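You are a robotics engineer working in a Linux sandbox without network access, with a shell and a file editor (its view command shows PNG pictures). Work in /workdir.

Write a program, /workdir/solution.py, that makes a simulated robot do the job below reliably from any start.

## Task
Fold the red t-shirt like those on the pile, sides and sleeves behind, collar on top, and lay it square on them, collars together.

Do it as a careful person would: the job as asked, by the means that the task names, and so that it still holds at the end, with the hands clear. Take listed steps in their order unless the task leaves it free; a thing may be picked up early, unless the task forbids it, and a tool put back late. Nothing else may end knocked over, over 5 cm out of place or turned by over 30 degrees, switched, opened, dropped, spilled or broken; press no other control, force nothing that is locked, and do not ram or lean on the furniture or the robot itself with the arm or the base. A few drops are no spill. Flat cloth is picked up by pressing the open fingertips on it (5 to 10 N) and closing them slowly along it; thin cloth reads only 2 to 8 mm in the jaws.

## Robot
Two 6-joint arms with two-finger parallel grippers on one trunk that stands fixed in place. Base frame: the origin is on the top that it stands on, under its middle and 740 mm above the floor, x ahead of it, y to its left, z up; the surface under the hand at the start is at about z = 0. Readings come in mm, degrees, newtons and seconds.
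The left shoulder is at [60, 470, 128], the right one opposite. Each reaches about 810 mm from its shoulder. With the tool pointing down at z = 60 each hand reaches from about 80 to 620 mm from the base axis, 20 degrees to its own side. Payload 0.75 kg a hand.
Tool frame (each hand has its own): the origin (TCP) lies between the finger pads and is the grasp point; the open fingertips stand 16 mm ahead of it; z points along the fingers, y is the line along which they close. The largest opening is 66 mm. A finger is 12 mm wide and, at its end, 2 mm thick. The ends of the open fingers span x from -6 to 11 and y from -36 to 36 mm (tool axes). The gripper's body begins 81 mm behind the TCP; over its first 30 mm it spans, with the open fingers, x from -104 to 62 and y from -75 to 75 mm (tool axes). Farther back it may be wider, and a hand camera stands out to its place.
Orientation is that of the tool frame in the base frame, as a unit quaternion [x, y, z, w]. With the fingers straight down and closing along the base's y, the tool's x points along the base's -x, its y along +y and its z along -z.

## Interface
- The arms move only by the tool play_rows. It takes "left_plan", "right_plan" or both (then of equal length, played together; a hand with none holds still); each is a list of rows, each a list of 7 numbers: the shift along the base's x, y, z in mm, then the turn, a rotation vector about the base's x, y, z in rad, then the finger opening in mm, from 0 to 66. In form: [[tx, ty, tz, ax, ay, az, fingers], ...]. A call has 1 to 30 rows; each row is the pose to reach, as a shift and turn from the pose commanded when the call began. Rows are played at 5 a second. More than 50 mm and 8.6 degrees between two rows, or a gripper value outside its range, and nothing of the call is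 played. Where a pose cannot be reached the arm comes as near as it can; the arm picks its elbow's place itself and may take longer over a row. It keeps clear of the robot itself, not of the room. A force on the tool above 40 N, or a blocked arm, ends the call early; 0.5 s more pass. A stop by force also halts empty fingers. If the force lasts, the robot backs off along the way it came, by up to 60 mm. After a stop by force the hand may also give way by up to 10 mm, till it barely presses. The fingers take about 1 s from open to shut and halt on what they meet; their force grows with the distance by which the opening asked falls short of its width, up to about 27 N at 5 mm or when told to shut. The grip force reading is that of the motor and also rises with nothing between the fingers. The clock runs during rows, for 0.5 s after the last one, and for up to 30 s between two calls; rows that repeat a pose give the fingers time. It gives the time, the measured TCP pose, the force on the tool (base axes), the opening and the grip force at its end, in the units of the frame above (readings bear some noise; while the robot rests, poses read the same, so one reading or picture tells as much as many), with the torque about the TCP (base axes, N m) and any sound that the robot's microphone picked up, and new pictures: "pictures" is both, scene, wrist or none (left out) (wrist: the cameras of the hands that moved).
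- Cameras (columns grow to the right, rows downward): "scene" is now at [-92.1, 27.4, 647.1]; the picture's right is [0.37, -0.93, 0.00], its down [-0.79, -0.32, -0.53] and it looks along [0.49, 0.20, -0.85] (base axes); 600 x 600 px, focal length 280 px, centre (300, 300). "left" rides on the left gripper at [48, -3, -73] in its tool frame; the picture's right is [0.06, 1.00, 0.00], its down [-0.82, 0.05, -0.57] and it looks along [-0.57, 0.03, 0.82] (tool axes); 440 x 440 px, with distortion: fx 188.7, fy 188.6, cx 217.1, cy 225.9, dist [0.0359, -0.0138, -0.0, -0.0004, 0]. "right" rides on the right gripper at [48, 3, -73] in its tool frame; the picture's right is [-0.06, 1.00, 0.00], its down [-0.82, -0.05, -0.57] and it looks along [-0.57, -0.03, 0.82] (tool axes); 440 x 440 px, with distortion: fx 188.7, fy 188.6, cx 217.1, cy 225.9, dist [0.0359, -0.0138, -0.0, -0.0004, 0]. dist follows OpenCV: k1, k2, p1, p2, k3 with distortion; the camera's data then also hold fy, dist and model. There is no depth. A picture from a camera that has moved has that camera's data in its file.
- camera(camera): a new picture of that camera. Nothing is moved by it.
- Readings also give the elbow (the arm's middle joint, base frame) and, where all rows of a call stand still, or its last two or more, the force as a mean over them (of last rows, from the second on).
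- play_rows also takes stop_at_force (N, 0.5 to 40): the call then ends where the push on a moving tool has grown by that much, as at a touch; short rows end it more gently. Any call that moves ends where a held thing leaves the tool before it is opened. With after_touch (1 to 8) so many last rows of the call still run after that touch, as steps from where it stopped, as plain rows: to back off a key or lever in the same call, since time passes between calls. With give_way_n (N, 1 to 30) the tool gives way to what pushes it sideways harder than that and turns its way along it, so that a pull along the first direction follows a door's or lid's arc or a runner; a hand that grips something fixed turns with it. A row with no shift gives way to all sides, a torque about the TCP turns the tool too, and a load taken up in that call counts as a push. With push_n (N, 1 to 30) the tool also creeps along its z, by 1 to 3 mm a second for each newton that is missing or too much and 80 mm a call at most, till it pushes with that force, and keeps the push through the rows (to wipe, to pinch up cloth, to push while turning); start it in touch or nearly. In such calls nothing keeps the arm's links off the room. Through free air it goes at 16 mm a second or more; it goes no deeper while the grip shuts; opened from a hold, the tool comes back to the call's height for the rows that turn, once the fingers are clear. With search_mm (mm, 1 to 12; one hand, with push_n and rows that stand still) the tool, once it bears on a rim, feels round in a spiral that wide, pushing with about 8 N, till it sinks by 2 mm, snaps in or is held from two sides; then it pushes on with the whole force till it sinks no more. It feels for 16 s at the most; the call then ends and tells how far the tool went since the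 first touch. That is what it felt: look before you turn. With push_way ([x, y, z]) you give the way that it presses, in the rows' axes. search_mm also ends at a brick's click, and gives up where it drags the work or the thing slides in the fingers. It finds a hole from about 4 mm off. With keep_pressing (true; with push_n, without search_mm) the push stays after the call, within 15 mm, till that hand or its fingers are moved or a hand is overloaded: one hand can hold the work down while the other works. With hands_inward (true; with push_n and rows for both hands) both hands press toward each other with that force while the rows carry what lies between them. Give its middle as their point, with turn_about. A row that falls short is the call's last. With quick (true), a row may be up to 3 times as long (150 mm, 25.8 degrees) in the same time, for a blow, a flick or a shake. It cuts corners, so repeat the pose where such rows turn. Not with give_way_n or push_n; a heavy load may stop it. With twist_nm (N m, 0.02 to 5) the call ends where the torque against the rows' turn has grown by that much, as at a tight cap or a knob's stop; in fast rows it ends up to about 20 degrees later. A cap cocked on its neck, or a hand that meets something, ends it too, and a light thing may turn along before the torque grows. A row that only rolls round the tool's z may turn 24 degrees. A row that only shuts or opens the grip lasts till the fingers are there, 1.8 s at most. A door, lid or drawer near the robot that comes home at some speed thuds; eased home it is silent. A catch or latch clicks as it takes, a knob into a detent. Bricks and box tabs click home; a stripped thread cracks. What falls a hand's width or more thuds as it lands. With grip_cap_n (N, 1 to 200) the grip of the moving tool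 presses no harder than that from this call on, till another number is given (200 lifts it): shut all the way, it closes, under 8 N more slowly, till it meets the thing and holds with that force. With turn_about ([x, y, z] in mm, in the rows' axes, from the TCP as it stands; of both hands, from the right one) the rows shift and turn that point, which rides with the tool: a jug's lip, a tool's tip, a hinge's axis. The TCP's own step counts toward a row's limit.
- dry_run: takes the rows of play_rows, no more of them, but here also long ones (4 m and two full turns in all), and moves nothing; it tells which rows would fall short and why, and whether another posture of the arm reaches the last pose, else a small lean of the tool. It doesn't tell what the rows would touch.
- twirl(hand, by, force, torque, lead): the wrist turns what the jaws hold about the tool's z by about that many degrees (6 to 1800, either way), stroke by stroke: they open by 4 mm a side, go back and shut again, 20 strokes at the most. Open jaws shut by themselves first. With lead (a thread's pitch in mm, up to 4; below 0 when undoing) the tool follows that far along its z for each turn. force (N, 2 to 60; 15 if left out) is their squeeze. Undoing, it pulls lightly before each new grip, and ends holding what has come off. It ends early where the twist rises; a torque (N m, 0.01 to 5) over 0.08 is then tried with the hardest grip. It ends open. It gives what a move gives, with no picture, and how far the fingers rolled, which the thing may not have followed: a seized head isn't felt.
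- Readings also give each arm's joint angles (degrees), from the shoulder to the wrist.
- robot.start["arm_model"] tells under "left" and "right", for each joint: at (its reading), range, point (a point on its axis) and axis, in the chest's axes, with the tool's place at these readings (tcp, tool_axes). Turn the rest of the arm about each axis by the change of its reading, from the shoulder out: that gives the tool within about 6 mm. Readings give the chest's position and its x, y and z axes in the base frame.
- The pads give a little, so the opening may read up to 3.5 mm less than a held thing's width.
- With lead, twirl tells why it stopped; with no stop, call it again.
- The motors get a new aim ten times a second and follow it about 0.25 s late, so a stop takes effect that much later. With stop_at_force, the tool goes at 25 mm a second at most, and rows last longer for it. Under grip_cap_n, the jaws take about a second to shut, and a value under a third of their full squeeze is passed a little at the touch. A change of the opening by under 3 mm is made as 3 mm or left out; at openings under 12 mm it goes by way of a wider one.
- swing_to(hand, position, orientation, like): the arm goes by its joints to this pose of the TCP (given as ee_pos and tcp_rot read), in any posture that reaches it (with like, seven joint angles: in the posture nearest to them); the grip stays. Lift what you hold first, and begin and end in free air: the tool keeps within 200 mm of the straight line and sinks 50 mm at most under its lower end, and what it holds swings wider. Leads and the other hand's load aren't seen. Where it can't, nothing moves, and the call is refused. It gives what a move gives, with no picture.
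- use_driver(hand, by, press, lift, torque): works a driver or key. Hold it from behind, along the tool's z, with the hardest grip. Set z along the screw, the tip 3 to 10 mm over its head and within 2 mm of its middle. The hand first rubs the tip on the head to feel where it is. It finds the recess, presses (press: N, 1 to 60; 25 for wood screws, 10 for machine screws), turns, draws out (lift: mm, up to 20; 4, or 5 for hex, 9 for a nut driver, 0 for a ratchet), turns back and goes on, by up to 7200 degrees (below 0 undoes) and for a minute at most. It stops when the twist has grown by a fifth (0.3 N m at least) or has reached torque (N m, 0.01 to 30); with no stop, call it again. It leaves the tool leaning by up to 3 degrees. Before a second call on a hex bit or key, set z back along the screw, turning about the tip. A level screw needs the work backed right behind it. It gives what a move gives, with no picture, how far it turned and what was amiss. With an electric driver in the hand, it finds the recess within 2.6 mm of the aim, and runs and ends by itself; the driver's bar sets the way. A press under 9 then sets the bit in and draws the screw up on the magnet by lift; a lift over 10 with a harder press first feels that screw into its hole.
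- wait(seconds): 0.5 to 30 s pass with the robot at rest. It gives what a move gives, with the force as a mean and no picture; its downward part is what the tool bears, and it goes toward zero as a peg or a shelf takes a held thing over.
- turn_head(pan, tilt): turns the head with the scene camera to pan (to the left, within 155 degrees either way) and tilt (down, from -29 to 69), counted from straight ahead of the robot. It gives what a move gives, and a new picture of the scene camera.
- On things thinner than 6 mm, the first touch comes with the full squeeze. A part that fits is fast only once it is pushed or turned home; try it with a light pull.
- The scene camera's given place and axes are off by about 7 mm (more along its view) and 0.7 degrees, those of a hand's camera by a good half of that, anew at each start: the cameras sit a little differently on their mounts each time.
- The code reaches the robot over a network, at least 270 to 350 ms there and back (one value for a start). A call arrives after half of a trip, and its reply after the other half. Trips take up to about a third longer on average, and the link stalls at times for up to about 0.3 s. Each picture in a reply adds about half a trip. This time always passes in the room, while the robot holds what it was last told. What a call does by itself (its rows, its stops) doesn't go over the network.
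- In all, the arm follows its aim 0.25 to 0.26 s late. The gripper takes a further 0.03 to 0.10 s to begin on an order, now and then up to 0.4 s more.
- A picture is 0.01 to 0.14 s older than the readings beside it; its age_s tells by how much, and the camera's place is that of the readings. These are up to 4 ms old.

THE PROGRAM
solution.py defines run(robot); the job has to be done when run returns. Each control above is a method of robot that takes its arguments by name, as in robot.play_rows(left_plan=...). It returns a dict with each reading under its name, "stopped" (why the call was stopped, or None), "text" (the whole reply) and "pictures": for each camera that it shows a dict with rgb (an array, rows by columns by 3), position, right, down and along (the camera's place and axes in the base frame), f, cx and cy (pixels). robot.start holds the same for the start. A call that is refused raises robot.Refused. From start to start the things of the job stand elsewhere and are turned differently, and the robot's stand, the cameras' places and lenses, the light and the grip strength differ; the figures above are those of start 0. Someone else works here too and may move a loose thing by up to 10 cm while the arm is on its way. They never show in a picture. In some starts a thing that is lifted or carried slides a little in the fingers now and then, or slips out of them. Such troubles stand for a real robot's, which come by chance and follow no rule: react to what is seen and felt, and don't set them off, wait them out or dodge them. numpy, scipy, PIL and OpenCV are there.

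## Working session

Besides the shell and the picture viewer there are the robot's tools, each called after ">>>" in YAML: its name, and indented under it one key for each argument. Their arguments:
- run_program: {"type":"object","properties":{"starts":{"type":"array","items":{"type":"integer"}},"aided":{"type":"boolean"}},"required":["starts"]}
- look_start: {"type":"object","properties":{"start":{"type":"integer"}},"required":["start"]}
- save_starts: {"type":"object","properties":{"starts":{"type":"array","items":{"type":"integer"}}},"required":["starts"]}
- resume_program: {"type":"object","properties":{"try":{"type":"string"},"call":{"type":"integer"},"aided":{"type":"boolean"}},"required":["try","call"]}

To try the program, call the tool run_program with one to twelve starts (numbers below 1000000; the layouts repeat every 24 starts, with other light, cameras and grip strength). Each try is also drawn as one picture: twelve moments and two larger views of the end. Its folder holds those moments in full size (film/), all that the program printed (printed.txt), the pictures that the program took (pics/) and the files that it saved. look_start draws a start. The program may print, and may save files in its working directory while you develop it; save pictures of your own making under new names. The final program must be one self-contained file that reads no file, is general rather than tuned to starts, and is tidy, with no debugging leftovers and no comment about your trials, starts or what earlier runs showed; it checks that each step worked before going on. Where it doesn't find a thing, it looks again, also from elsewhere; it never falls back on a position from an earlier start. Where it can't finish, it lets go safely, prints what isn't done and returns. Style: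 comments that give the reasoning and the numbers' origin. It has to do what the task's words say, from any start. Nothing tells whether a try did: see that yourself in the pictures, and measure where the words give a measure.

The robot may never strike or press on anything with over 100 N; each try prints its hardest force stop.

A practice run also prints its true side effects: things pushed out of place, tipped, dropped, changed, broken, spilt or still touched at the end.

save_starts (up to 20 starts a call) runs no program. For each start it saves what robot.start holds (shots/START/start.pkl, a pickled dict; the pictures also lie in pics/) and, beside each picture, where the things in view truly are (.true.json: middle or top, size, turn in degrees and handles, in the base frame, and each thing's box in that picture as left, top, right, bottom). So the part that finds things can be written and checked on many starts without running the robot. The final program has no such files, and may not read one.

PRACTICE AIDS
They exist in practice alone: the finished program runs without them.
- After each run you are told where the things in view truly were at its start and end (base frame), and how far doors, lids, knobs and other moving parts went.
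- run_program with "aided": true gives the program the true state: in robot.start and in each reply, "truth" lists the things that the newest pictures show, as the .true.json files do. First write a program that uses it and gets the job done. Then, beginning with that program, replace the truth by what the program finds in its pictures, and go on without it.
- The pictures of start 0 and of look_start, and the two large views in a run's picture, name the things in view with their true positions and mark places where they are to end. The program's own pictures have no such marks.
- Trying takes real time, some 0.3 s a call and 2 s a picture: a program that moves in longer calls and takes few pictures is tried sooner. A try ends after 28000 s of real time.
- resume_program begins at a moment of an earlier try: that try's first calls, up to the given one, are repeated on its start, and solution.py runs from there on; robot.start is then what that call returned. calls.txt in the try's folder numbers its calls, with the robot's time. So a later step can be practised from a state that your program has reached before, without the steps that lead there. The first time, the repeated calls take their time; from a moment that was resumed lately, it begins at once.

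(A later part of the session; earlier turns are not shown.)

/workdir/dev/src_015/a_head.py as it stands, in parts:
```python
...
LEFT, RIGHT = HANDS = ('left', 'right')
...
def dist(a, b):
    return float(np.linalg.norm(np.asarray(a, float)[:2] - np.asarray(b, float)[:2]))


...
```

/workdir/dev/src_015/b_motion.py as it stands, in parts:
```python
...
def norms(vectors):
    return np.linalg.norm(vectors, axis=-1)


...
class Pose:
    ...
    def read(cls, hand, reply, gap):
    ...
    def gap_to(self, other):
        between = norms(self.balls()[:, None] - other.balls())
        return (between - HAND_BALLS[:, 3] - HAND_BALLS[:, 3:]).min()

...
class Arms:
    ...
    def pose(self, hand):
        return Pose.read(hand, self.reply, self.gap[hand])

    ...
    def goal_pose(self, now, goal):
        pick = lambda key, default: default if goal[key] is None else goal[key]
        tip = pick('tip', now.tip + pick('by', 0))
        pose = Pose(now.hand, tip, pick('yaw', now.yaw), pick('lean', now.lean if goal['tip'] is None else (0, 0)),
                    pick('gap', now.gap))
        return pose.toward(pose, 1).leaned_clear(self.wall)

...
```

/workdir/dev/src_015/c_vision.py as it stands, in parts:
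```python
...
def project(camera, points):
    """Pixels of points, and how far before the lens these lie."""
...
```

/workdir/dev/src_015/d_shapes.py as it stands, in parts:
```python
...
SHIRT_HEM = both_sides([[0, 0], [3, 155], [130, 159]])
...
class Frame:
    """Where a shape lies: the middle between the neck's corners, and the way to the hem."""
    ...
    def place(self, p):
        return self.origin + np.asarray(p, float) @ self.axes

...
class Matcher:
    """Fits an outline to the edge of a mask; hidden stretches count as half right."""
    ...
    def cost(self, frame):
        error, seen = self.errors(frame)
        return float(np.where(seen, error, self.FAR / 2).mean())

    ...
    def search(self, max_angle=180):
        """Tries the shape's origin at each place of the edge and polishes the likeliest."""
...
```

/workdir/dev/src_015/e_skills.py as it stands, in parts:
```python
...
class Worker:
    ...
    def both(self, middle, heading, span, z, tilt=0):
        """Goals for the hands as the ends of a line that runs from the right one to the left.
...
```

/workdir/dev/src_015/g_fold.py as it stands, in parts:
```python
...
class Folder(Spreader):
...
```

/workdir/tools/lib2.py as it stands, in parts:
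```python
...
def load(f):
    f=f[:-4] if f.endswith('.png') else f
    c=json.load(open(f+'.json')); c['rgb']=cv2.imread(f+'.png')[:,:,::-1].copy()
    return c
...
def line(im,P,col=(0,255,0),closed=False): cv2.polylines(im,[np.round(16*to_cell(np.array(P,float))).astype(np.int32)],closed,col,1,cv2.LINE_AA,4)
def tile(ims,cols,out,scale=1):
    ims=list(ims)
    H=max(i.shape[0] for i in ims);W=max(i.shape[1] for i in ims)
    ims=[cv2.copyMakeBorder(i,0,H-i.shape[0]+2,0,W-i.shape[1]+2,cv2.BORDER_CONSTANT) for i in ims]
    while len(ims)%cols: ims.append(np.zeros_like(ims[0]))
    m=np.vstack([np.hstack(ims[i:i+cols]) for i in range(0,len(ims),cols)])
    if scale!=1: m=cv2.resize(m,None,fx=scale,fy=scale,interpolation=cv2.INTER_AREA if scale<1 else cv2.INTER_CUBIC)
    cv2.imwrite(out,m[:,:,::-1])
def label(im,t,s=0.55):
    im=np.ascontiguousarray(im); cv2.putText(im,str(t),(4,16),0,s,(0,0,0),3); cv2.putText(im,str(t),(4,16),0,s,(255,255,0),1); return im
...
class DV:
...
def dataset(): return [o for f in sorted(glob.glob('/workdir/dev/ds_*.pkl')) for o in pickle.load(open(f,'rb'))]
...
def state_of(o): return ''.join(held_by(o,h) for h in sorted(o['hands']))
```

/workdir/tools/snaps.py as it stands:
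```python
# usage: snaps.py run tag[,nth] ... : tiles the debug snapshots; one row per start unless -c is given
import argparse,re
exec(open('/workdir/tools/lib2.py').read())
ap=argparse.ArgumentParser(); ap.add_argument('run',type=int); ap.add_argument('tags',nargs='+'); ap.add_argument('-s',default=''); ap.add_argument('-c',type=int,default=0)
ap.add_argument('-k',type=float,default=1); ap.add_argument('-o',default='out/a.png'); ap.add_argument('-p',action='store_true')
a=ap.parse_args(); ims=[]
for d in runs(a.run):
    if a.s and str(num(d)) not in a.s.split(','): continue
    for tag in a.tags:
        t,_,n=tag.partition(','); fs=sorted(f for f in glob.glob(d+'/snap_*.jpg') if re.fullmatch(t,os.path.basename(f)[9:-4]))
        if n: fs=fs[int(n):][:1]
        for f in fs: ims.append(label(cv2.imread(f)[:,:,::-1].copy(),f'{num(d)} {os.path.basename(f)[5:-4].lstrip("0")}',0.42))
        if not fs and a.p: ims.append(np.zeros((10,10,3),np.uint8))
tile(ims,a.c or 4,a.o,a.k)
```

View /workdir/out/a.png

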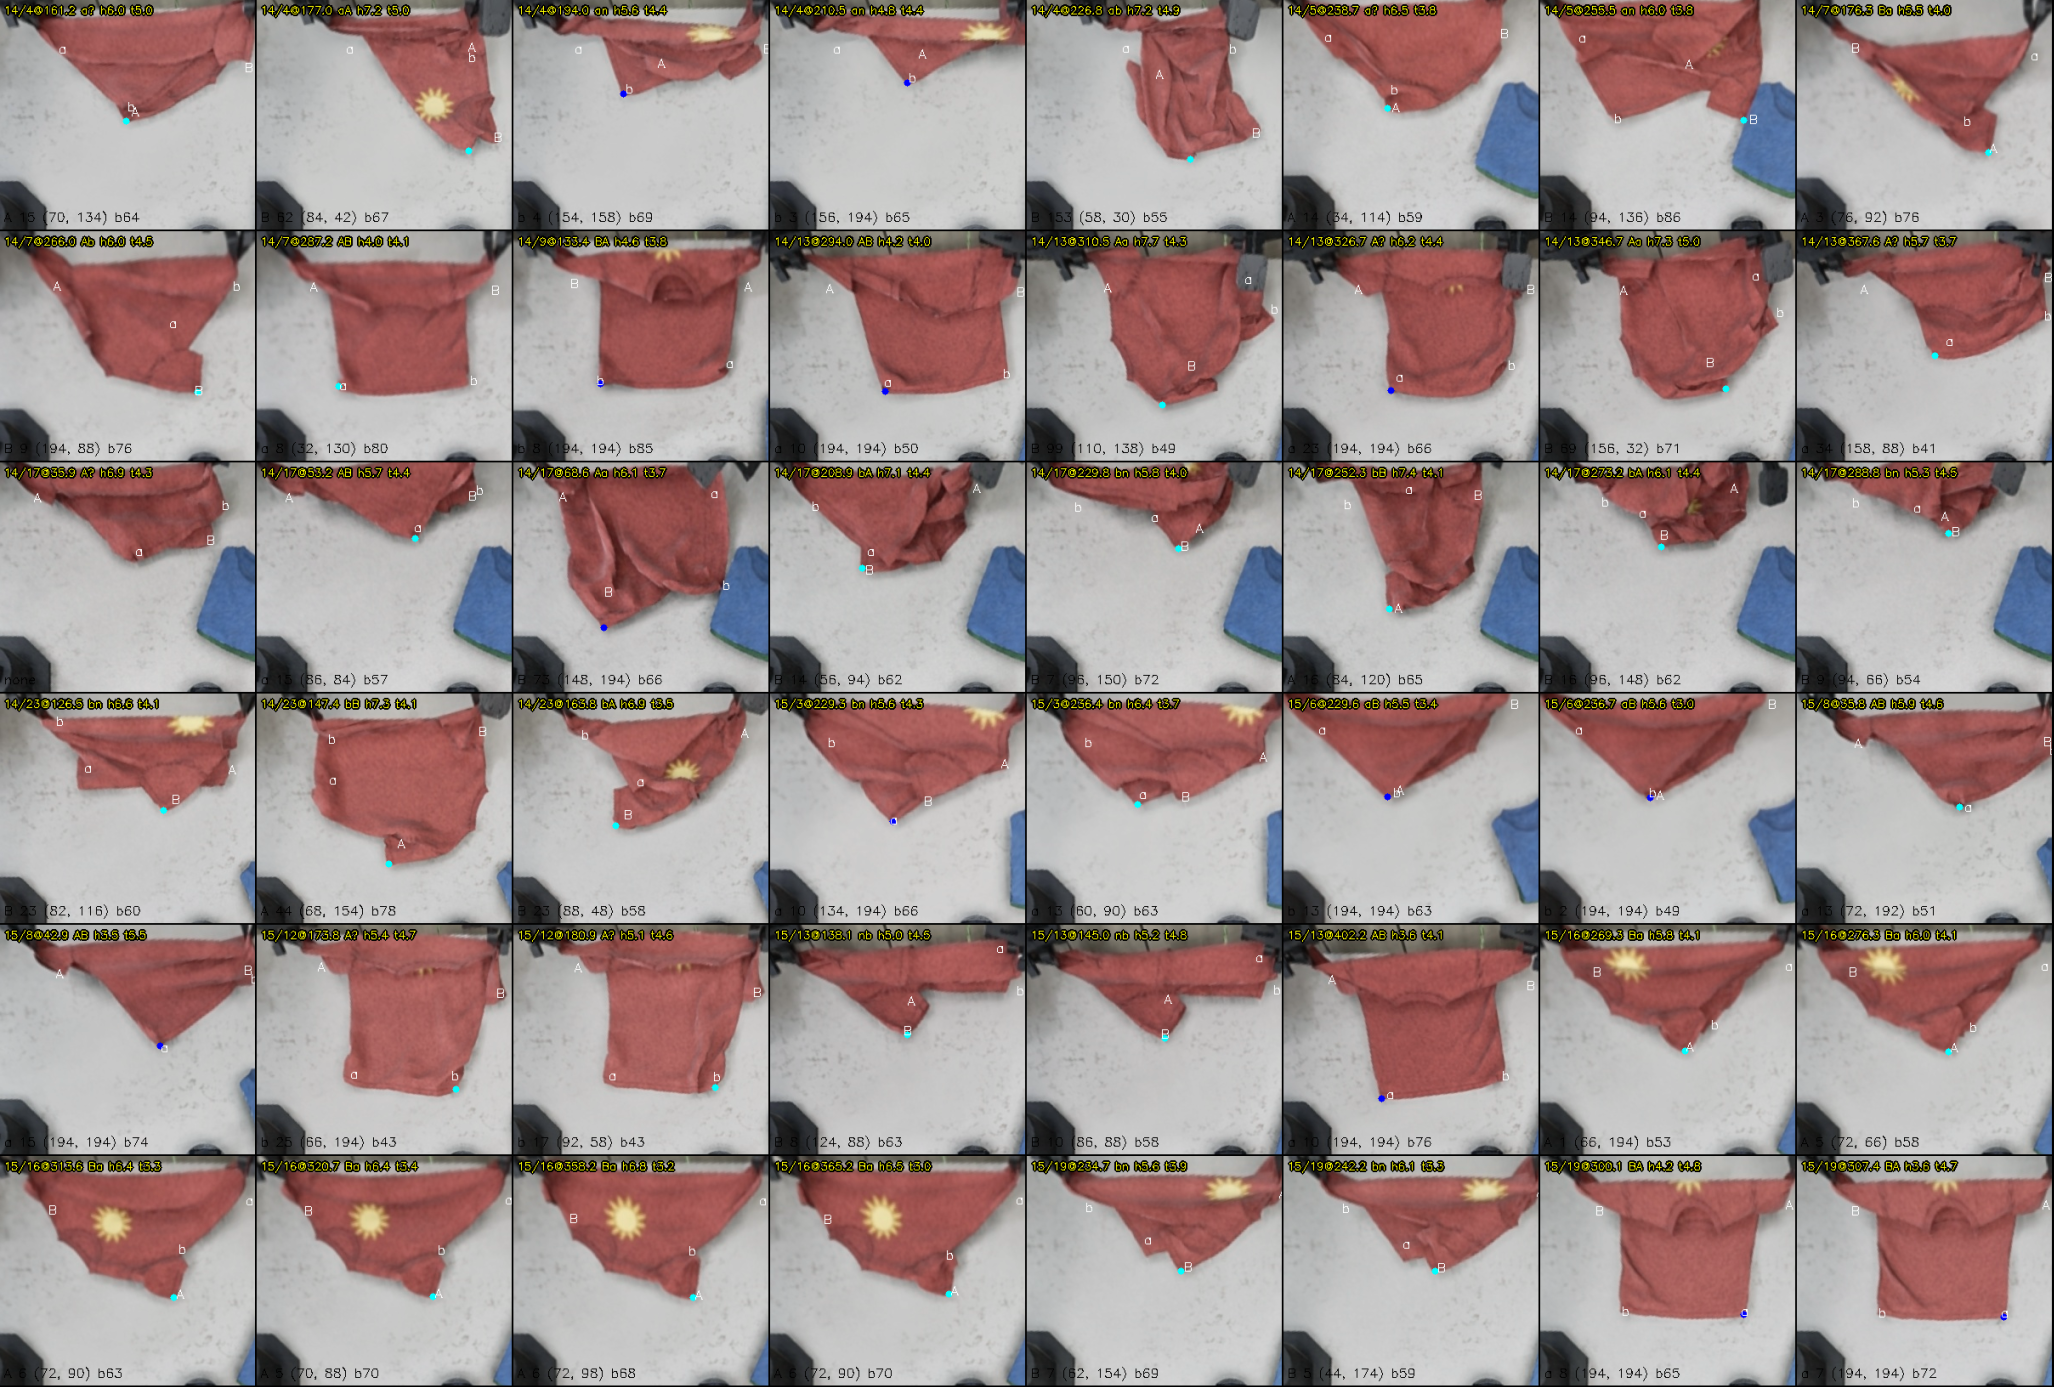

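```bash
cd /workdir; sed -n '/def open_hem/,/def open_top/p' dev/src_014/f_spread.py; cat > tools/ds_hem.py <<'EOF'
exec(open('/workdir/tools/lib2.py').read())
rows=[]
for o in dataset():
    if o['kind']!='away': continue
    v=DV(o); m=Matcher(v.cloth,v.known,SHIRT_HEM); f=m.search(35)
    if not f: continue
    c=m.cost(f); P=f.place([[3,155],[3,-155]]); own=o['own'][:2,:2]
    e=min((norms(P-own),norms(P-own[::-1])),key=lambda e:e.max())
    H=o['hands']; span=dist(*H.values())
    if c<5.6: rows.append((round(c,1),round(f.angle),o['name'],state_of(o),e.round().astype(int).tolist(),round(span)))
for r in sorted(rows):
    if r[0]>2.9: print(*r)
EOF
python3 tools/ds_hem.py; grep -h ' away ' runs/014*/log.txt runs/015*/log.txt | sed -E 's/real [0-9]+//; s/\[\[.*//' | awk 'NR%6==0' | cut -c1-130 | head -30
```

```text
    def open_hem(self):
        """Lays the shirt out and takes its lowest corner, till it has hung by both sleeves."""
        span = self.span() + 35
        for _ in range(5):
            self.lay_away(min(span, 435))
            view = self.look()
            hem = find_hem(view)
            if hem:
                return view, hem
            error, side, top = find_top(view, (1, -1))
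            hand, found = RIGHT, sorted(corners(view), key=lambda c: c.point[0])[:2]
            if error < 2.9:
                found = [sleeve_tip(top, side)]
                hand = min(HANDS, key=lambda h: dist(self.place_of(h), found[0].point))
            self.let_go(hand)
            self.take_first(view, hand, found)
            span = 435 if error < 2.9 else self.span() + 45
        raise Setback('the shirt did not open')

    def open_top(self):
3.0 2 15/8@401.9 AB [12, 18] 443
3.1 -7 14/7@317.8 AB [13, 20] 439
3.2 -1 15/11@334.4 BA [12, 21] 450
3.3 1 14/1@31.3 AB [15, 20] 444
3.3 3 12/4@56.4 AB [33, 6] 444
3.4 0 14/7@155.7 BA [12, 11] 437
3.5 37 15/8@42.9 AB [9, 43] 435
3.6 0 15/19@307.4 BA [8, 14] 441
3.6 3 11/17@103.5 ?? [15, 16] 419
3.6 8 15/13@402.2 AB [19, 20] 443
3.8 19 11/13@36.7 A? [35, 17] 430
4.0 4 14/7@287.2 AB [16, 7] 443
4.0 38 15/22@291.4 an [225, 295] 439
4.1 38 15/22@284.5 an [222, 295] 437
4.2 -2 15/19@300.1 BA [18, 16] 439
4.2 8 14/13@294.0 AB [30, 15] 426
4.3 -47 11/13@91.2 AB [81, 74] 384
4.5 24 11/10@38.3 A? [72, 17] 431
4.6 -2 14/9@133.4 BA [6, 49] 439
4.8 31 14/4@210.5 an [188, 298] 421
4.9 -27 15/6@290.8 Ba [306, 274] 436
5.0 -36 15/13@138.1 nb [463, 276] 440
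5.1 -5 15/12@180.9 A? [14, 66] 422
5.2 -38 15/13@145.0 nb [462, 282] 441
5.2 -36 15/25@40.1 Ab [383, 298] 436
5.3 -24 14/17@288.8 bn [134, 48] 379
5.3 25 11/8@40.4 AB [24, 34] 436
5.4 -14 14/10@31.5 Ab [242, 213] 422
5.4 -7 15/12@173.8 A? [18, 75] 415
5.4 23 11/1@60.2 Aa [318, 189] 328
5.4 38 11/3@37.1 AB [26, 56] 433
5.5 -41 14/7@176.3 Ba [256, 263] 442
5.5 -21 14/13@108.5 Ab [277, 274] 441
5.5 -15 11/1@80.4 Ab [264, 306] 433
5.5 -13 11/9@97.2 Ab [217, 237] 432
5.5 -11 11/7@40.1 Ab [227, 243] 434
5.5 29 15/6@229.6 aB [218, 285] 439
5.6 15 14/4@194.0 an [150, 301] 424
5.6 27 15/3@229.3 bn [224, 300] 438
5.6 34 11/10@116.3 ?? [241, 139] 305
219.6 #64 away 435  l [459. 354.  85.] F[-7.  1.  1.] w3.1/32.5 r [461. -87.  88.] F[2. 2. 5.] w2.3/33.7 
208.8 #59 away 413  l [448. 341.  85.] F[ 2. -2.  5.] w2.6/31.0 r [443. -76.  89.] F[0. 1. 4.] w2.6/30.8 
367.6 #103 away 379  l [446. 323.  80.] F[ 0. -2.  4.] w1.0/31.1 r [443. -59.  93.] F[0. 3. 5.] w4.3/31.2 
125.7 #37 away 435  l [497. 416.  75.] F[-12.   1.  -1.] w3.1/20.6 r [502. -27.  93.] F[-0.  1.  5.] w3.5/6.7 
 38.6 #11 away 435  l [466. 353.  81.] F[ 0. -1.  4.] w2.7/8.1 r [461. -86.  89.] F[1. 2. 4.] w3.2/24.1 
 31.8 #9 away 435  l [462. 353.  80.] F[1. 0. 3.] w2.1/32.8 r [459. -88.  93.] F[1. 1. 4.] w3.0/33.2 
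210.5 #63 away 428  l [459. 342.  81.] F[ 1. -5.  4.] w3.6/32.8 r [453. -79.  95.] F[1. 6. 4.] w4.8/33.0 
118.8 #35 away 435  l [454. 354.  78.] F[-10.   2.  -1.] w3.6/8.8 r [456. -92.  83.] F[-12.  -9.  -2.] w2.0/28.1 
287.2 #84 away 435  l [457. 355.  74.] F[-10.   2.  -0.] w3.2/28.1 r [456. -88.  87.] F[-12. -13.  -2.] w2.8/27.8 
149.2 #45 away 435  l [461. 353.  78.] F[1. 0. 4.] w2.2/26.9 r [462. -91.  88.] F[1. 2. 6.] w3.3/27.0 
396.6 #113 away 435  l [459. 350.  81.] F[-10.   4.  -1.] w2.8/27.1 r [456. -86.  87.] F[-9. -8.  0.] w3.1/26.8 
 31.7 #9 away 435  l [447. 352.  85.] F[ 2. -1.  5.] w2.3/31.5 r [442. -87.  96.] F[1. 2. 4.] w2.6/31.1 
284.9 #79 away 435  l [446. 355.  84.] F[ 1. -1.  5.] w1.0/30.7 r [444. -88.  91.] F[2. 2. 5.] w4.0/7.8 
373.3 #109 away 435  l [458. 375.  79.] F[-9.  2. -1.] w3.5/26.4 r [458. -67.  88.] F[-2. -1.  4.] w4.8/26.1 
320.7 #94 away 435  l [461. 370.  81.] F[ 1. -0.  4.] w3.2/32.9 r [459. -81.  87.] F[3. 3. 3.] w3.4/28.2 
280.1 #80 away 424  l [458. 350.  77.] F[-11.   2.  -1.] w3.9/32.4 r [456. -78.  85.] F[-13. -10.  -2.] w2.4/13.4 
 31.3 #9 away 435  l [498. 414.  79.] F[-9.  0. -0.] w2.4/26.6 r [498. -24.  83.] F[-13. -12.  -2.] w3.8/26.5 
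247.2 #68 away 435  l [496. 416.  76.] F[-9.  2. -0.] w2.6/8.9 r [499. -27.  91.] F[-8. -6.  1.] w2.9/6.3 
247.8 #74 away 435  l [454. 350.  78.] F[-8.  0. -1.] w4.1/33.4 r [454. -83.  86.] F[-13.  -8.  -2.] w1.6/32.9 
399.1 #116 away 435  l [458. 355.  80.] F[-9.  2.  0.] w2.3/33.6 r [458. -85.  82.] F[-13. -11.  -2.] w2.8/33.5 
200.3 #49 away 435  l [458. 354.  77.] F[-9.  2. -0.] w2.4/30.7 r [458. -91.  87.] F[-11. -11.  -1.] w2.7/31.1 
298.1 #85 away 435  l [456. 355.  79.] F[-10.   2.  -1.] w2.9/7.9 r [458. -86.  82.] F[-15. -13.  -3.] w2.7/6.9 
382.5 #113 away 435  l [501. 416.  83.] F[ 0. -1.  4.] w2.9/10.7 r [494. -24.  87.] F[-14. -14.  -2.] w2.8/28.2 
298.0 #86 away 435  l [460. 352.  80.] F[-9.  3.  0.] w3.0/25.7 r [458. -93.  83.] F[-13. -10.  -2.] w2.9/24.7 
```

```bash
cd /workdir; cat > tools/ds_span.py <<'EOF'
exec(open('/workdir/tools/lib2.py').read())
rows=[]
for o in dataset():
    if o['kind']!='away': continue
    H=o['hands']; span=dist(*H.values())
    if span>420: continue
    v=DV(o); m=Matcher(v.cloth,v.known,SHIRT_HEM); f=m.search(35)
    rows.append((round(span),o['name'],state_of(o),round(m.cost(f),1) if f else None))
for r in sorted(rows): print(*r,end=' | ')
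EOF
python3 tools/ds_span.py; echo; python3 tools/seqs.py 2>&1 | head -5; grep -h -B3 -E 'slipped|held up' runs/01[1245]*/log.txt | grep -E 'stopped' | cut -c1-200 | sort | uniq -c | sort -rn | head -20
```

```text
259 14/4@226.8 ab 7.2 | 293 14/4@177.0 aA 7.2 | 300 14/13@346.7 Aa 7.3 | 305 11/10@116.3 ?? 5.6 | 316 14/13@310.5 Aa 7.7 | 328 11/1@60.2 Aa 5.4 | 338 14/23@147.4 bB 7.3 | 342 11/3@61.0 Aa 8.9 | 344 14/13@326.7 A? 6.2 | 348 11/8@83.2 AB 2.4 | 349 11/10@93.0 ?B 5.7 | 349 11/8@64.5 Aa 8.8 | 353 14/17@273.2 bA 6.1 | 356 14/17@252.3 bB 7.4 | 359 14/23@163.8 bA 6.9 | 361 14/17@68.6 Aa 6.1 | 364 11/13@114.7 bB 6.7 | 379 14/17@288.8 bn 5.3 | 382 14/13@367.6 A? 5.7 | 384 11/13@91.2 AB 4.3 | 401 14/17@229.8 bn 5.8 | 401 14/9@118.4 bA 5.9 | 402 14/17@208.9 bA 7.1 | 407 14/1@114.7 bA 5.9 | 409 12/7@34.6 AB 1.5 | 409 14/9@239.1 AB 1.4 | 412 15/6@306.7 BA 1.9 | 413 12/3@39.0 AB 2.3 | 415 14/5@238.7 a? 6.5 | 415 15/12@173.8 A? 5.4 | 416 12/16@33.1 Ab 6.0 | 416 15/11@40.1 AB 2.2 | 417 14/13@208.8 bA 5.7 | 419 11/17@103.5 ?? 3.6 | 
Traceback (most recent call last):
  File "/workdir/tools/seqs.py", line 5, in <module>
    for k in map(int,sys.argv[1].split(',')):
                     ~~~~~~~~^^^
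IndexError: list index out of range
      1 277.6 #85 stopped stopped in row 15 (right hand): the held thing left the tool; the commanded pose is now the measured one ['stopped in row 15 (right hand): the held thing left the tool; the commanded
      1 261.6 #76 stopped stopped in row 10 (left hand): the force on the tool passed its limit at 40 N (the readings are from after the stop) (hand on the other arm); the commanded pose is now the measured o
      1 175.6 #50 stopped stopped in row 11 (left hand): the force on the tool passed its limit at 45 N (the readings are from after the stop) (hand on the other arm); the commanded pose is now the measured o
      1 141.6 #40 stopped stopped in row 15 (right hand): the held thing left the tool; the commanded pose is now the measured one ['stopped in row 15 (right hand): the held thing left the tool; the commanded
      1  93.0 #27 stopped stopped in row 11 (left hand): the held thing left the tool; the commanded pose is now the measured one ['stops so far: 1, the hardest at 51 N', 'stopped in row 11 (left hand): the h
      1  92.0 #27 stopped stopped in row 5 (left hand): the held thing left the tool; the commanded pose is now the measured one ['stopped in row 5 (left hand): the held thing left the tool; the commanded pos
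      1  53.3 #15 stopped stopped in row 15 (left hand): the held thing left the tool; the commanded pose is now the measured one ['stopped in row 15 (left hand): the held thing left the tool; the commanded p
```

```bash
cd /workdir; cat > tools/handbox.py <<'EOF'
exec(open('/workdir/tools/lib2.py').read())
box=np.array(eval(sys.argv[1]),float); ims=[]
for n,h in [(0,'left'),(3,'left'),(7,'left'),(12,'left'),(0,'right'),(5,'right'),(9,'left'),(15,'right')]:
    s=pickle.load(open(f'/workdir/shots/{n}/start.pkl','rb')); c=s['pictures']['scene']
    R=Rotation.from_quat(s[h+'_tcp_rot']); p=np.array(s[h+'_ee_pos']); k=5
    pr=lambda q:project(c,p+R.apply(np.array(q,float)))[0]
    m=pr([-30,0,-100]); x0,y0=int(m[0])-60,int(m[1])-50
    im=cv2.getRectSubPix(c['rgb'],(120,100),(x0+59.5,y0+49.5)); im=cv2.resize((255*(im/255.)**0.6).astype(np.uint8),None,fx=k,fy=k,interpolation=cv2.INTER_CUBIC)
    P=list(itertools.product(*box)); f=lambda q:tuple(((pr(q)-[x0,y0]+0.5)*k).astype(int).tolist())
    for a in P:
        for b in P:
            if sum(u!=v for u,v in zip(a,b))==1: cv2.line(im,f(a),f(b),(0,255,0),1)
    cv2.circle(im,f([0,0,16]),3,(255,0,0),-1); cv2.circle(im,f([48,0,-73]),3,(255,255,0),-1)
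    ims.append(label(im,f'{n} {h} {p.round()}'))
tile(ims,4,'out/a.png',0.9)
EOF
python3 tools/handbox.py '[[-118,-62],[-30,30],[-140,-100]]'; sed -n '/#49 lifted/,+3p' runs/015_start11/log.txt | cut -c1-200 | head; grep -B4 'stopped' runs/015_start11/log.txt | cut -c1-170 | head -30
```

```text
172.3 #49 lifted real 1741 l [ 175. -143.  243.] F[-1. -0.  2.] w5.3/26.3 r [ 183. -263.  244.] F[4. 6. 6.] w3.4/27.1 [[163, -185, 43], [169, -273, 49], [185, -222, 61], [173, -271, 147]] [204.0, -204
175.6 #50 stopped stopped in row 11 (left hand): the force on the tool passed its limit at 45 N (the readings are from after the stop) (hand on the other arm); the commanded pose is now the measured o
175.6 #50 SETBACK in step the hands were held up
188.8 #55 see the half fold [239. 199.] -4 from [101.   6.] 6 6.4 [[-85.0, -76.0, nan, nan, nan], [88.0, 85.0, nan, nan, nan]] [[6.0, 9.0, 9.0], [182.0, 186.0, 168.0]]
162.3 #46 pinched real 1554 l [302.  79.  12.] F[ 0.  0. 11.] w5.6/26.8
162.3 #47 pinch right [314. -34.] closing 6 yaw 96 [-3. 35.] guess [ 3. -6.] shift [ 5. -6.]
166.9 #48 pinched real 1628 r [316. -30.  15.] F[ 0.  2. 10.] w3.4/27.0
172.3 #49 lifted real 1741 l [ 175. -143.  243.] F[-1. -0.  2.] w5.3/26.3 r [ 183. -263.  244.] F[4. 6. 6.] w3.4/27.1 [[163, -185, 43], [169, -273, 49], [185, -222, 61], 
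175.6 #50 stopped stopped in row 11 (left hand): the force on the tool passed its limit at 45 N (the readings are from after the stop) (hand on the other arm); the comman
--
242.6 #72 pinched real 2893 l [366. 222.  15.] F[0. 1. 9.] w6.5/4.8
242.6 #73 pinch right [308. 112.] closing -26 yaw 64 [15. 32.] guess [-16.  -9.] shift [10. -9.]
251.2 #74 pinched real 3055 r [331. 114.  19.] F[-3. -6. 10.] w7.6/5.1
258.1 #75 lifted real 3175 l [ 144. -150.  181.] F[-0.  1.  2.] w3.5/26.9 r [ 152. -269.  182.] F[1. 5. 5.] w7.2/3.7 [[137, -133, 56], [157, -275, 43], [180, -185, 44], [
261.6 #76 stopped stopped in row 10 (left hand): the force on the tool passed its limit at 40 N (the readings are from after the stop) (hand on the other arm); the comman
```

View /workdir/out/a.png

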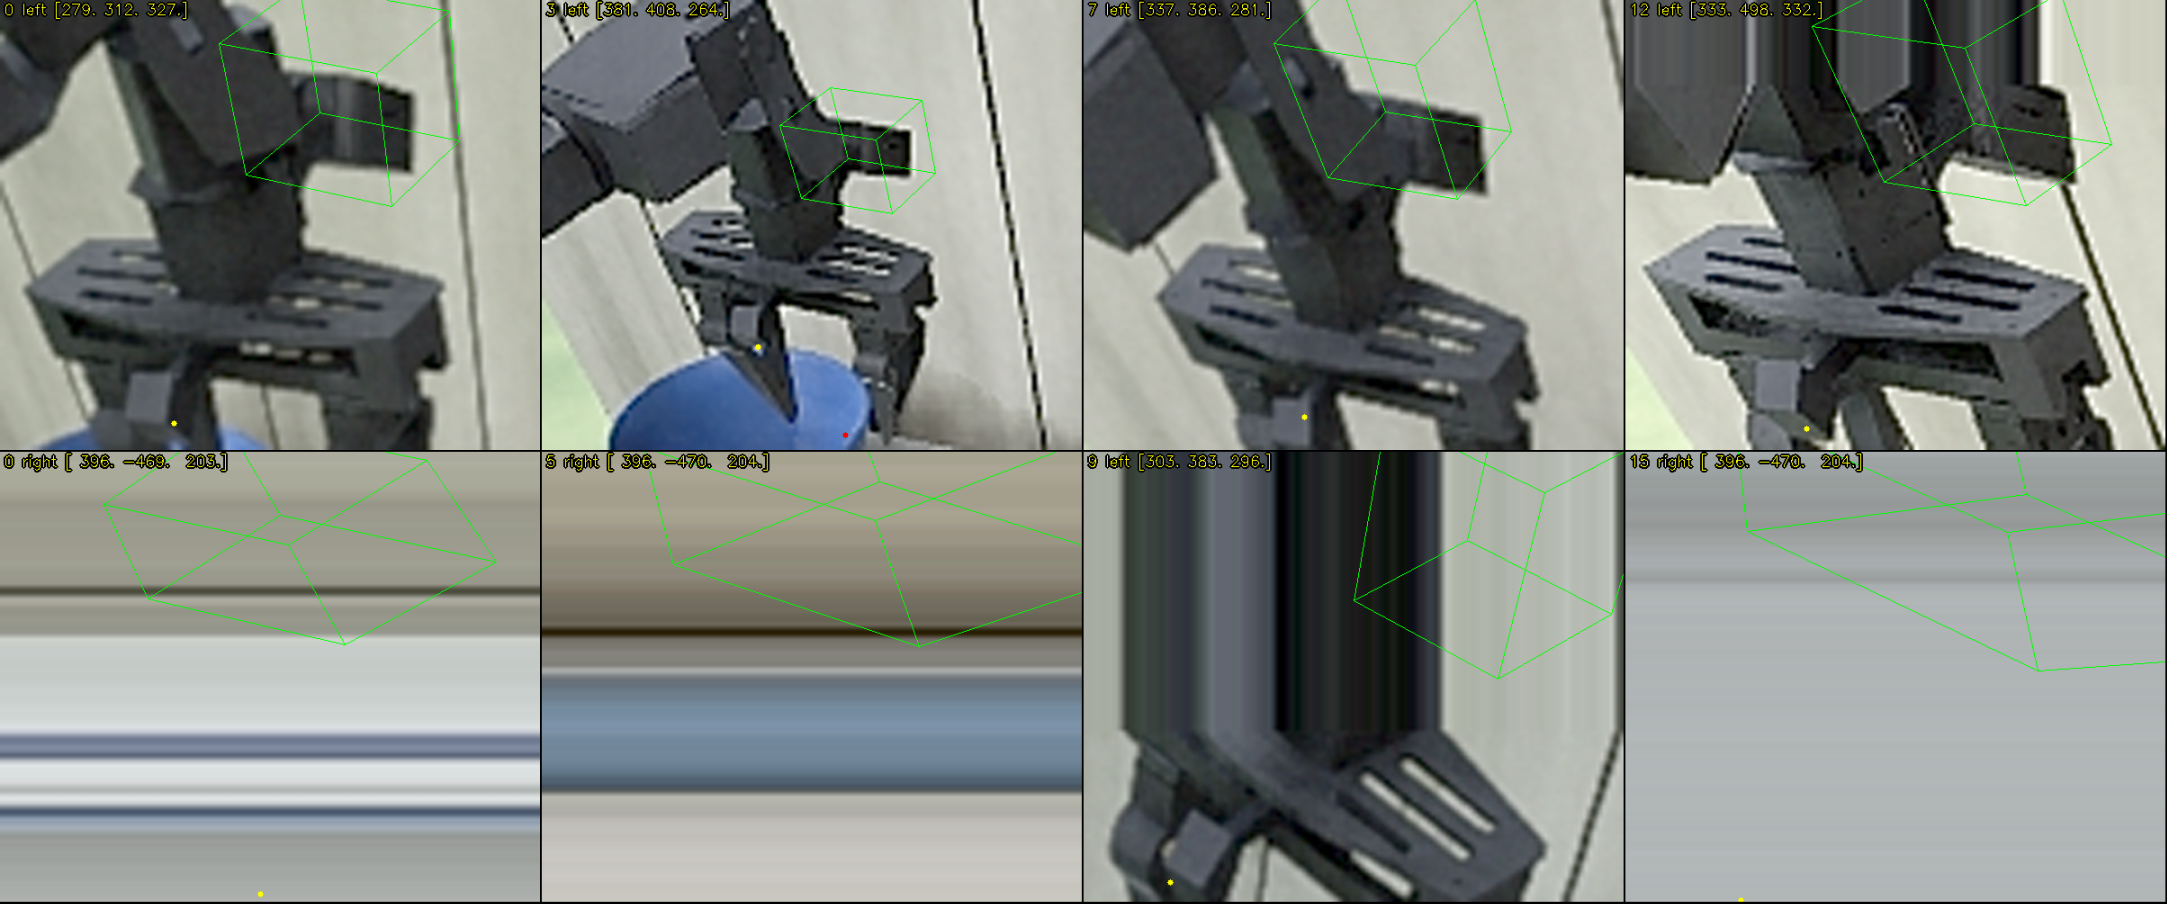

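```bash
cd /workdir; cat tools/mock.py; cat tools/mockall.py; head -3 runs/015_start11/log.txt | cut -c1-150; grep -E 'pinch (left|right)|see the half' runs/015_start11/log.txt | sed -n '9,12p' | cut -c1-150
```

```text
import sys,os,json,pickle,numpy as np,cv2,math,time
from scipy.spatial.transform import Rotation as Rot
D='/tmp/mock'+os.environ.get('SLOT',''); os.makedirs(D,exist_ok=True); os.chdir(D)
if os.path.exists('log.txt'): os.remove('log.txt')
S={}; exec(compile(open('/workdir/solution.py').read(),'/workdir/solution.py','exec'),S)
B={}; exec(open('/workdir/dev/base1.py').read(),B)
FAR=float(sys.argv[1]) if len(sys.argv)>1 else 620
PILE=[float(x) for x in sys.argv[2:5]] or [150,-180,10]
G=S['GRID']; paint=S['paint']; Frame=S['Frame']
scene=json.load(open('/workdir/runs/007_start9/pics/001_scene.json'))
def load(f):
    c=json.load(open(f+'.json')); c['rgb']=cv2.imread(f+'.png')[:,:,::-1].copy(); return c
T9=S['Table'](S['View'](load('/workdir/runs/007_start9/pics/001_scene')))
def mask(n,dx=0,dy=0):
    m=S['View'](load(f'/workdir/runs/007_start9/pics/{n}_scene'),3,T9).cloth
    return np.roll(m,(-dx//2,-dy//2),(0,1))
class Mock:
    class Refused(Exception): pass
    def __init__(s):
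        st=pickle.load(open('/workdir/shots/9/start.pkl','rb')); s.wcam={h:st['pictures'][h] for h in('left','right')}
        s.p={h:np.array(st[h+'_ee_pos']) for h in s.wcam}; s.R={h:Rot.from_quat(st[h+'_tcp_rot']) for h in s.wcam}
        s.rel={h:{k:s.R[h].inv().apply(np.array(s.wcam[h][k])-(s.p[h] if k=='position' else 0)) for k in('position','right','down','along')} for h in s.wcam}
        s.g={h:66 for h in s.wcam}; s.t=0; s.cloth=mask('001'); s.sun=None; s.start=s.reply(['scene'])
    def render(s,cam):
        tex=np.full(G.shape[:2]+(3,),200,np.uint8); tex[G[...,0]>FAR]=(150,140,120); tex[G[...,0]<FAR-750]=(160,100,100)
        tex[s.cloth]=(150,55,55)
        if s.sun is not None: tex[np.linalg.norm(G-s.sun,axis=-1)<35]=(210,180,80)
        n=600 if 'dist' not in cam or cam['dist'] is None else 440
        u,v=np.meshgrid(np.arange(n),np.arange(n)); x=(u-cam['cx'])/cam['f']; y=(v-cam['cy'])/cam['f']
        d=np.array(cam['along'])+x[...,None]*np.array(cam['right'])+y[...,None]*np.array(cam['down']); p=np.array(cam['position'])
        def lay(tex,z,border):
            P=p+d*((z-p[2])/np.minimum(d[...,2],-1e-3))[...,None]; c=np.clip(S['to_cell'](P),-99,9999).astype(np.float32)
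            return cv2.remap(tex,c[...,0],c[...,1],cv2.INTER_LINEAR,borderValue=border)
        im=lay(tex,3,(150,140,120))
        f=Frame(np.array(PILE[:2])+108*S['way'](PILE[2]),PILE[2]+180)
        if p[2]>45: im[lay(paint(f.place(S['FOLDED'])).astype(np.uint8),40,0)>0]=(60,100,180)
        if p[2]>65 and getattr(s,'top',None) is not None: im[lay(s.top.astype(np.uint8),58,0)>0]=(150,55,55)
        return dict(cam,rgb=im)
    def reply(s,pics=()):
        r=dict(time_s=s.t,stopped=None,text='',pictures={})
        for h in s.p:
            r.update({h+'_ee_pos':s.p[h].tolist(),h+'_tcp_rot':s.R[h].as_quat().tolist(),h+'_grip_width':s.g[h] or 3.5,h+'_force':[0,0,0],h+'_finger_force':0})
        for n in pics:
            cam=scene if n=='scene' else dict(s.wcam[n],**{k:s.R[n].apply(v)+(s.p[n] if k=='position' else 0) for k,v in s.rel[n].items()})
            r['pictures'][n]=s.render(cam)
        return r
    def turn_head(s,pan,tilt): s.t+=1.5; return s.reply(['scene'])
    def camera(s,camera): return s.reply([camera])
    def wait(s,seconds): s.t+=seconds; return s.reply()
    def play_rows(s,left_plan=None,right_plan=None,pictures=None,quick=False,**kw):
        plans={h:p for h,p in(('left',left_plan),('right',right_plan)) if p}
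        if 'stop_at_force' in kw: plans={h:p[:2] for h,p in plans.items()}
        p0=dict(s.p);R0=dict(s.R); n=len(next(iter(plans.values()))); assert 1<=n<=30
        k=3 if quick else 1; worst={}
        def note(key,val):
            if key not in worst or val<worst[key][0]: worst[key]=(val,i,{h:s.p[h].round().tolist() for h in plans})
        for i in range(n):
            for h,pl in plans.items():
                p=p0[h]+pl[i][:3]; R=Rot.from_rotvec(pl[i][3:6])*R0[h]
                assert np.linalg.norm(p-s.p[h])<=50*k and np.degrees((R*s.R[h].inv()).magnitude())<=8.6*k,(h,i,p,s.p[h])
                s.p[h],s.R[h],s.g[h]=p,R,pl[i][6]; assert 0<=pl[i][6]<=66
                q=B['ik'](h,p,R)
                if q is None: note(h+' UNREACHABLE',-1)
                else:
                    if q[4]<12: note(h+' wrist near straight',q[4])
                    if q[4]>122 or abs(q[5])>172 or abs(q[3])>80 or not -100<q[1]<68 or q[2]>172: note(h+' joints %s'%q.round(),-1)
            r=s.reply(); P={h:S['Pose'].read(h,r,0) for h in s.p}
            for h in plans:
                room=P[h].margins(P[h].lean[None],FAR)[1][0]
                if room<10: note(h+' room',round(room))
            if P['left'].gap_to(P['right'])<15: note('hands',round(P['left'].gap_to(P['right'])))
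        for key,v in list(worst.items())[:4]: S['log']('   !!',key,v)
        if n>=29: S['log']('   .. rows',n)
        s.t+=n/5+0.9
        return s.reply({None:[],'scene':['scene'],'wrist':list(plans),'both':['scene',*plans]}[pictures])
m=Mock(); st=S['state']; N=[0]
way=S['way']; az=S['azimuth']
if os.environ.get('FORCE'): S['FORCE']=eval(os.environ['FORCE'])
def state(job,tag,*hands):
    st(job,tag,*hands); L,R=job.place_of('left')[:2],job.place_of('right')[:2]; tag=tag.split()[0]; mid=(L+R)/2; h=az(L-R)
    if tag=='trailed': m.cloth=mask('006',-40,20)
    if tag=='away':
        m.sun=None; m.cloth=paint(Frame(mid+[170,0],180).place(S['SHIRT']))&(G[...,0]<mid[0]-10)
    if tag=='toward':
        f=Frame([0,0],-136); hold=f.place([423,96]); f=Frame(R-hold-[40,0],f.angle)
        m.cloth=paint(f.place(S['SHIRT']))&(G[...,0]>mid[0]-10); m.sun=f.place(S['PRINT'])
    if tag=='laid':
        f=Frame(mid,h+180); f=Frame(mid,h+180-2.5); m.f=Frame(f.place([-234,80]),f.angle); m.sun=None
        m.cloth=paint(m.f.place(S['ONE_SIDE_IN']))
    if tag=='flap': m.cloth=paint(m.f.place(S['STRIP']+[0,13]))
    if tag=='slid':
        f=Frame(L,h+180-az([255,-50])); m.f=Frame(f.place([-88,-15]),f.angle); m.cloth=paint(m.f.place(S['STRIP']))
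    if tag=='halved': m.cloth=paint(m.f.place(S['FOLDED']))
    if tag=='placed':
        m.cloth=np.zeros_like(m.cloth); m.top=paint(Frame(mid+190*way(h-90),h+90).place(S['FOLDED']))
    if 'scene' in job.arms.reply['pictures']: job.arms.reply=m.reply(['scene'])
S['state']=state
S['MAX_ATTEMPTS']=1
t0=time.time()
try: S['run'](m)
finally: print(open('log.txt').read()); print('cpu',time.time()-t0)
import subprocess,os,json,glob,sys
from concurrent.futures import ThreadPoolExecutor
W={13:520,20:520,2:570,4:570,9:570,12:570,16:570,0:670,3:670,11:670,17:670,21:670}
def truth_of(n):
    T={}
    for m in [k for k in map(int,os.listdir('/workdir/shots')) if k%24==n%24]:
        for g in glob.glob(f'/workdir/shots/{m}/pics/*.true.json'):
            for t in json.load(open(g))['things']: T[t['name']]=t
    return T
def one(n):
    t=truth_of(n).get('folded blue t-shirt') or truth_of(n).get('folded green t-shirt')
    if not t: return '== %d none'%n
    a=(t['yaw']+180)%180-90
    o=subprocess.run(['python3','/workdir/tools/mock.py',str(W.get(n,620)),str(t['centre'][0]),str(t['centre'][1]),str(a)],capture_output=True,text=True,env=dict(os.environ,SLOT=str(n),OMP_NUM_THREADS='1'))
    L=[l[:170] for l in o.stdout.split('\n') if any(k in l for k in ('!!','leans','no poses','SETBACK in'))or 'SETBACK' in l and 'chest' not in l]
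    return '== %d %s %s %s\n'%(n,W.get(n,620),t['centre'][:2],a)+'\n'.join(L)+o.stderr[-400:]
for r in ThreadPoolExecutor(2).map(one,[int(a) for a in sys.argv[1:]] or range(24)): print(r,flush=True)
  0.0 #0 layout 11 key 3
  3.3 #2 table -76.0 666.0 pile [ 187. -203.] -177
  3.3 #2 ATTEMPT 0 {'shake': False}
154.7 #44 see the half fold [101.   6.] 6 from [95. 17.] -3 4.4 [[-86.0, -82.0, nan, nan, nan], [80.0, 78.0, nan, nan, nan]] [[15.0, 10.0, 8.0], [215.
158.0 #45 pinch left [303.  83.] closing 6 yaw -84 [  1. -14.] guess [ 1. -5.] shift [-1. -9.]
162.3 #47 pinch right [314. -34.] closing 6 yaw 96 [-3. 35.] guess [ 3. -6.] shift [ 5. -6.]
188.8 #55 see the half fold [239. 199.] -4 from [101.   6.] 6 6.4 [[-85.0, -76.0, nan, nan, nan], [88.0, 85.0, nan, nan, nan]] [[6.0, 9.0, 9.0], [182.
```

```bash
cd /workdir; cat > /tmp/t11.py <<'EOF'
exec(open('/workdir/tools/lib2.py').read())
class R: start=pickle.load(open('/workdir/shots/11/start.pkl','rb'))
j=Folder(R); j.arms.wall=666; j.pile=Frame([187,-203],-177); j.twist={LEFT:-84-93,RIGHT:96-93}
hang=185;last=193;first=2;tilt=35
for part,z,t in [(0,hang+35,0),(0,hang+5,0),(.3,.82*hang,.3*tilt),(.62,.56*hang,.7*tilt),(.85,.34*hang,tilt),(.96,38,tilt),(1,18,tilt)]:
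    g=j.both(j.pile.place([first+part*(last-first),0]),93,120,40+z,t)
    l,r=(j.arms.goal_pose(j.arms.pose(h),g[h]) for h in HANDS)
    print(part,l.tip.round(),r.tip.round(),'asked',g[LEFT]['lean'].round(),g[RIGHT]['lean'].round(),'got',l.lean.round(),r.lean.round(),round(l.yaw),round(r.yaw),'gap',round(l.gap_to(r)))
EOF
python3 /tmp/t11.py; grep -A8 -- '--- 50 ' runs/015_start11/texts.txt | cut -c1-300; ls runs/015_start11/ runs/015_start11/film | head -70 | tr '\n' ' '
```

```text
0 [ 182. -143.  260.] [ 188. -263.  260.] asked [  1. -15.] [-1. 15.] got [  3. -36.] [-1. 15.] -84 96 gap 31
0 [ 182. -143.  230.] [ 188. -263.  230.] asked [  1. -20.] [-1. 20.] got [  2. -32.] [-1. 20.] -84 96 gap 33
0.3 [ 125. -146.  192.] [ 131. -266.  192.] asked [ 12. -24.] [ 9. 26.] got [ 12. -25.] [ 9. 26.] -84 96 gap 29
0.62 [  64. -149.  144.] [  70. -269.  144.] asked [ 26. -24.] [23. 26.] got [ 12. -24.] [23. 26.] -84 96 gap 33
0.85 [  20. -152.  103.] [  26. -272.  103.] asked [35. -3.] [35.  7.] got [ -2. -18.] [35.  7.] -84 96 gap 25
0.96 [  -1. -153.   78.] [   5. -273.   78.] asked [35. -3.] [35.  7.] got [ -9. -16.] [35.  7.] -84 96 gap 27
1 [  -9. -153.   58.] [  -3. -273.   58.] asked [35. -3.] [35.  7.] got [-12. -15.] [35.  7.] -84 96 gap 29
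--- 50 play_rows
left joints allow a turn about the tool's z of: [180.0, -160.0]
right joints allow a turn about the tool's z of: [120.0, -220.0]
stops so far: 1, the hardest at 45 N
stopped in row 11 (left hand): the force on the tool passed its limit at 45 N (the readings are from after the stop) (hand on the other arm); the commanded pose is now the measured one
--- 51 play_rows
right joints allow a turn about the tool's z of: [120.0, -220.0]
stops so far: 1, the hardest at 45 N
--- 52 play_rows
runs/015_start11/: calls.txt film film.png log.txt pics printed.txt snap_001_top.jpg snap_002_corner.jpg snap_003_pinchl.jpg snap_004_trail.jpg snap_005_pinchr.jpg snap_006_hem.jpg snap_007_pinchr.jpg snap_008_top.jpg snap_009_pinchl.jpg snap_010_the_first_side.jpg snap_011_pinchr.jpg snap_012_pinchl.jpg snap_013_the_second_side.jpg snap_014_the_second_side.jpg snap_015_the_second_side.jpg snap_016_pinchl.jpg snap_017_pinchr.jpg snap_018_the_half_fold.jpg snap_019_pinchl.jpg snap_020_pinchr.jpg snap_021_rawlifted.jpg snap_022_the_half_fold.jpg snap_023_pinchl.jpg snap_024_pinchl.jpg snap_025_pinchr.jpg snap_026_pinchr.jpg snap_027_pinchr.jpg snap_028_the_half_fold.jpg snap_029_pinchl.jpg snap_030_pinchr.jpg snap_031_rawlifted.jpg snap_032_top.jpg snap_033_corner.jpg snap_034_pinchl.jpg snap_035_trail.jpg snap_036_pinchl.jpg snap_037_trail.jpg snap_038_pinchr.jpg snap_039_hem.jpg snap_040_top.jpg snap_041_pinchl.jpg snap_042_hem.jpg snap_043_pinchr.jpg snap_044_top.jpg snap_045_top.jpg snap_046_pinchl.jpg snap_047_trail.jpg snap_048_pinchr.jpg snap_049_hem.jpg snap_050_top.jpg snap_051_pinchr.jpg solution.py texts.txt  runs/015_start11/film: 00_0s.png 01_22s.png 02_60s.png 03_89s.png 04_114s.png 05_140s.png 06_184s.png 07_221s.png 
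```

```bash
cd /workdir; grep -h -B3 'PILE MOVED' runs/015_start6/log.txt | cut -c1-170 | head; grep -c 'PILE MOVED' runs/01[45]*/log.txt | grep -v ':0'; grep -h 'PILE MOVED' runs/01[45]*/log.txt | cut -c1-100; python3 tools/snaps.py 15 'the_half_fold,0' 'pinch.,8' 'pinch.,9' 'rawlifted,0' -s 6 -c 4 -k 1.5; grep -B3 -A2 stopped runs/015_start16/log.txt | cut -c1-260 | head -12
```

```text
143.0 #46 pinched real 1344 l [298. 155.  11.] F[-0.  1. 10.] w3.0/28.2
143.0 #47 pinch right [257.  49.] closing -20 yaw 70 [12. 33.] guess [ 5. -7.] shift [ -1. -13.]
147.2 #48 pinched real 1421 r [255.  50.   5.] F[-0.  1. 10.] w4.1/28.4
147.2 #48 PILE MOVED [-3.  1.  8.] at pinched
runs/014_start1/log.txt:1
runs/015_start12/log.txt:2
runs/015_start6/log.txt:1
 81.1 #24 PILE MOVED [-6. -5.  0.] at seen
371.4 #111 PILE MOVED [1. 2. 1.] at pinched
379.4 #113 PILE MOVED [ 0. -2.  0.] at trailed
147.2 #48 PILE MOVED [-3.  1.  8.] at pinched
  3.8 #2 top [115. 219.] -179 1 6.2
  7.3 #3 pinch left [-29. 283.] closing -96 yaw -6 [0. 0.] guess [0. 0.] shift [20. -2.]
 15.5 #4 pinched real 113 l [-28. 280.   1.] F[ 0. -1.  8.] w3.2/7.0
 17.1 #5 stopped stopped in row 4 (left hand): the force on the tool passed its limit at 40 N (the readings are from after the stop); the commanded pose is now the measured one ['stops so far: 1, the hardest at 40 N', 'stopped in row 4 (left hand): the force o
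 17.1 #5 trailed real 183 l [-21. 282.  96.] F[ 3. -1. 17.] w2.7/5.3 [[-32, 172, 2], [17, 165, 1], [79, 113, 1], [-18, 272, 106]] [54.0, 219.0, 2.0] 118.0
 17.1 #6 tips [205, 193, 170, 205]
```

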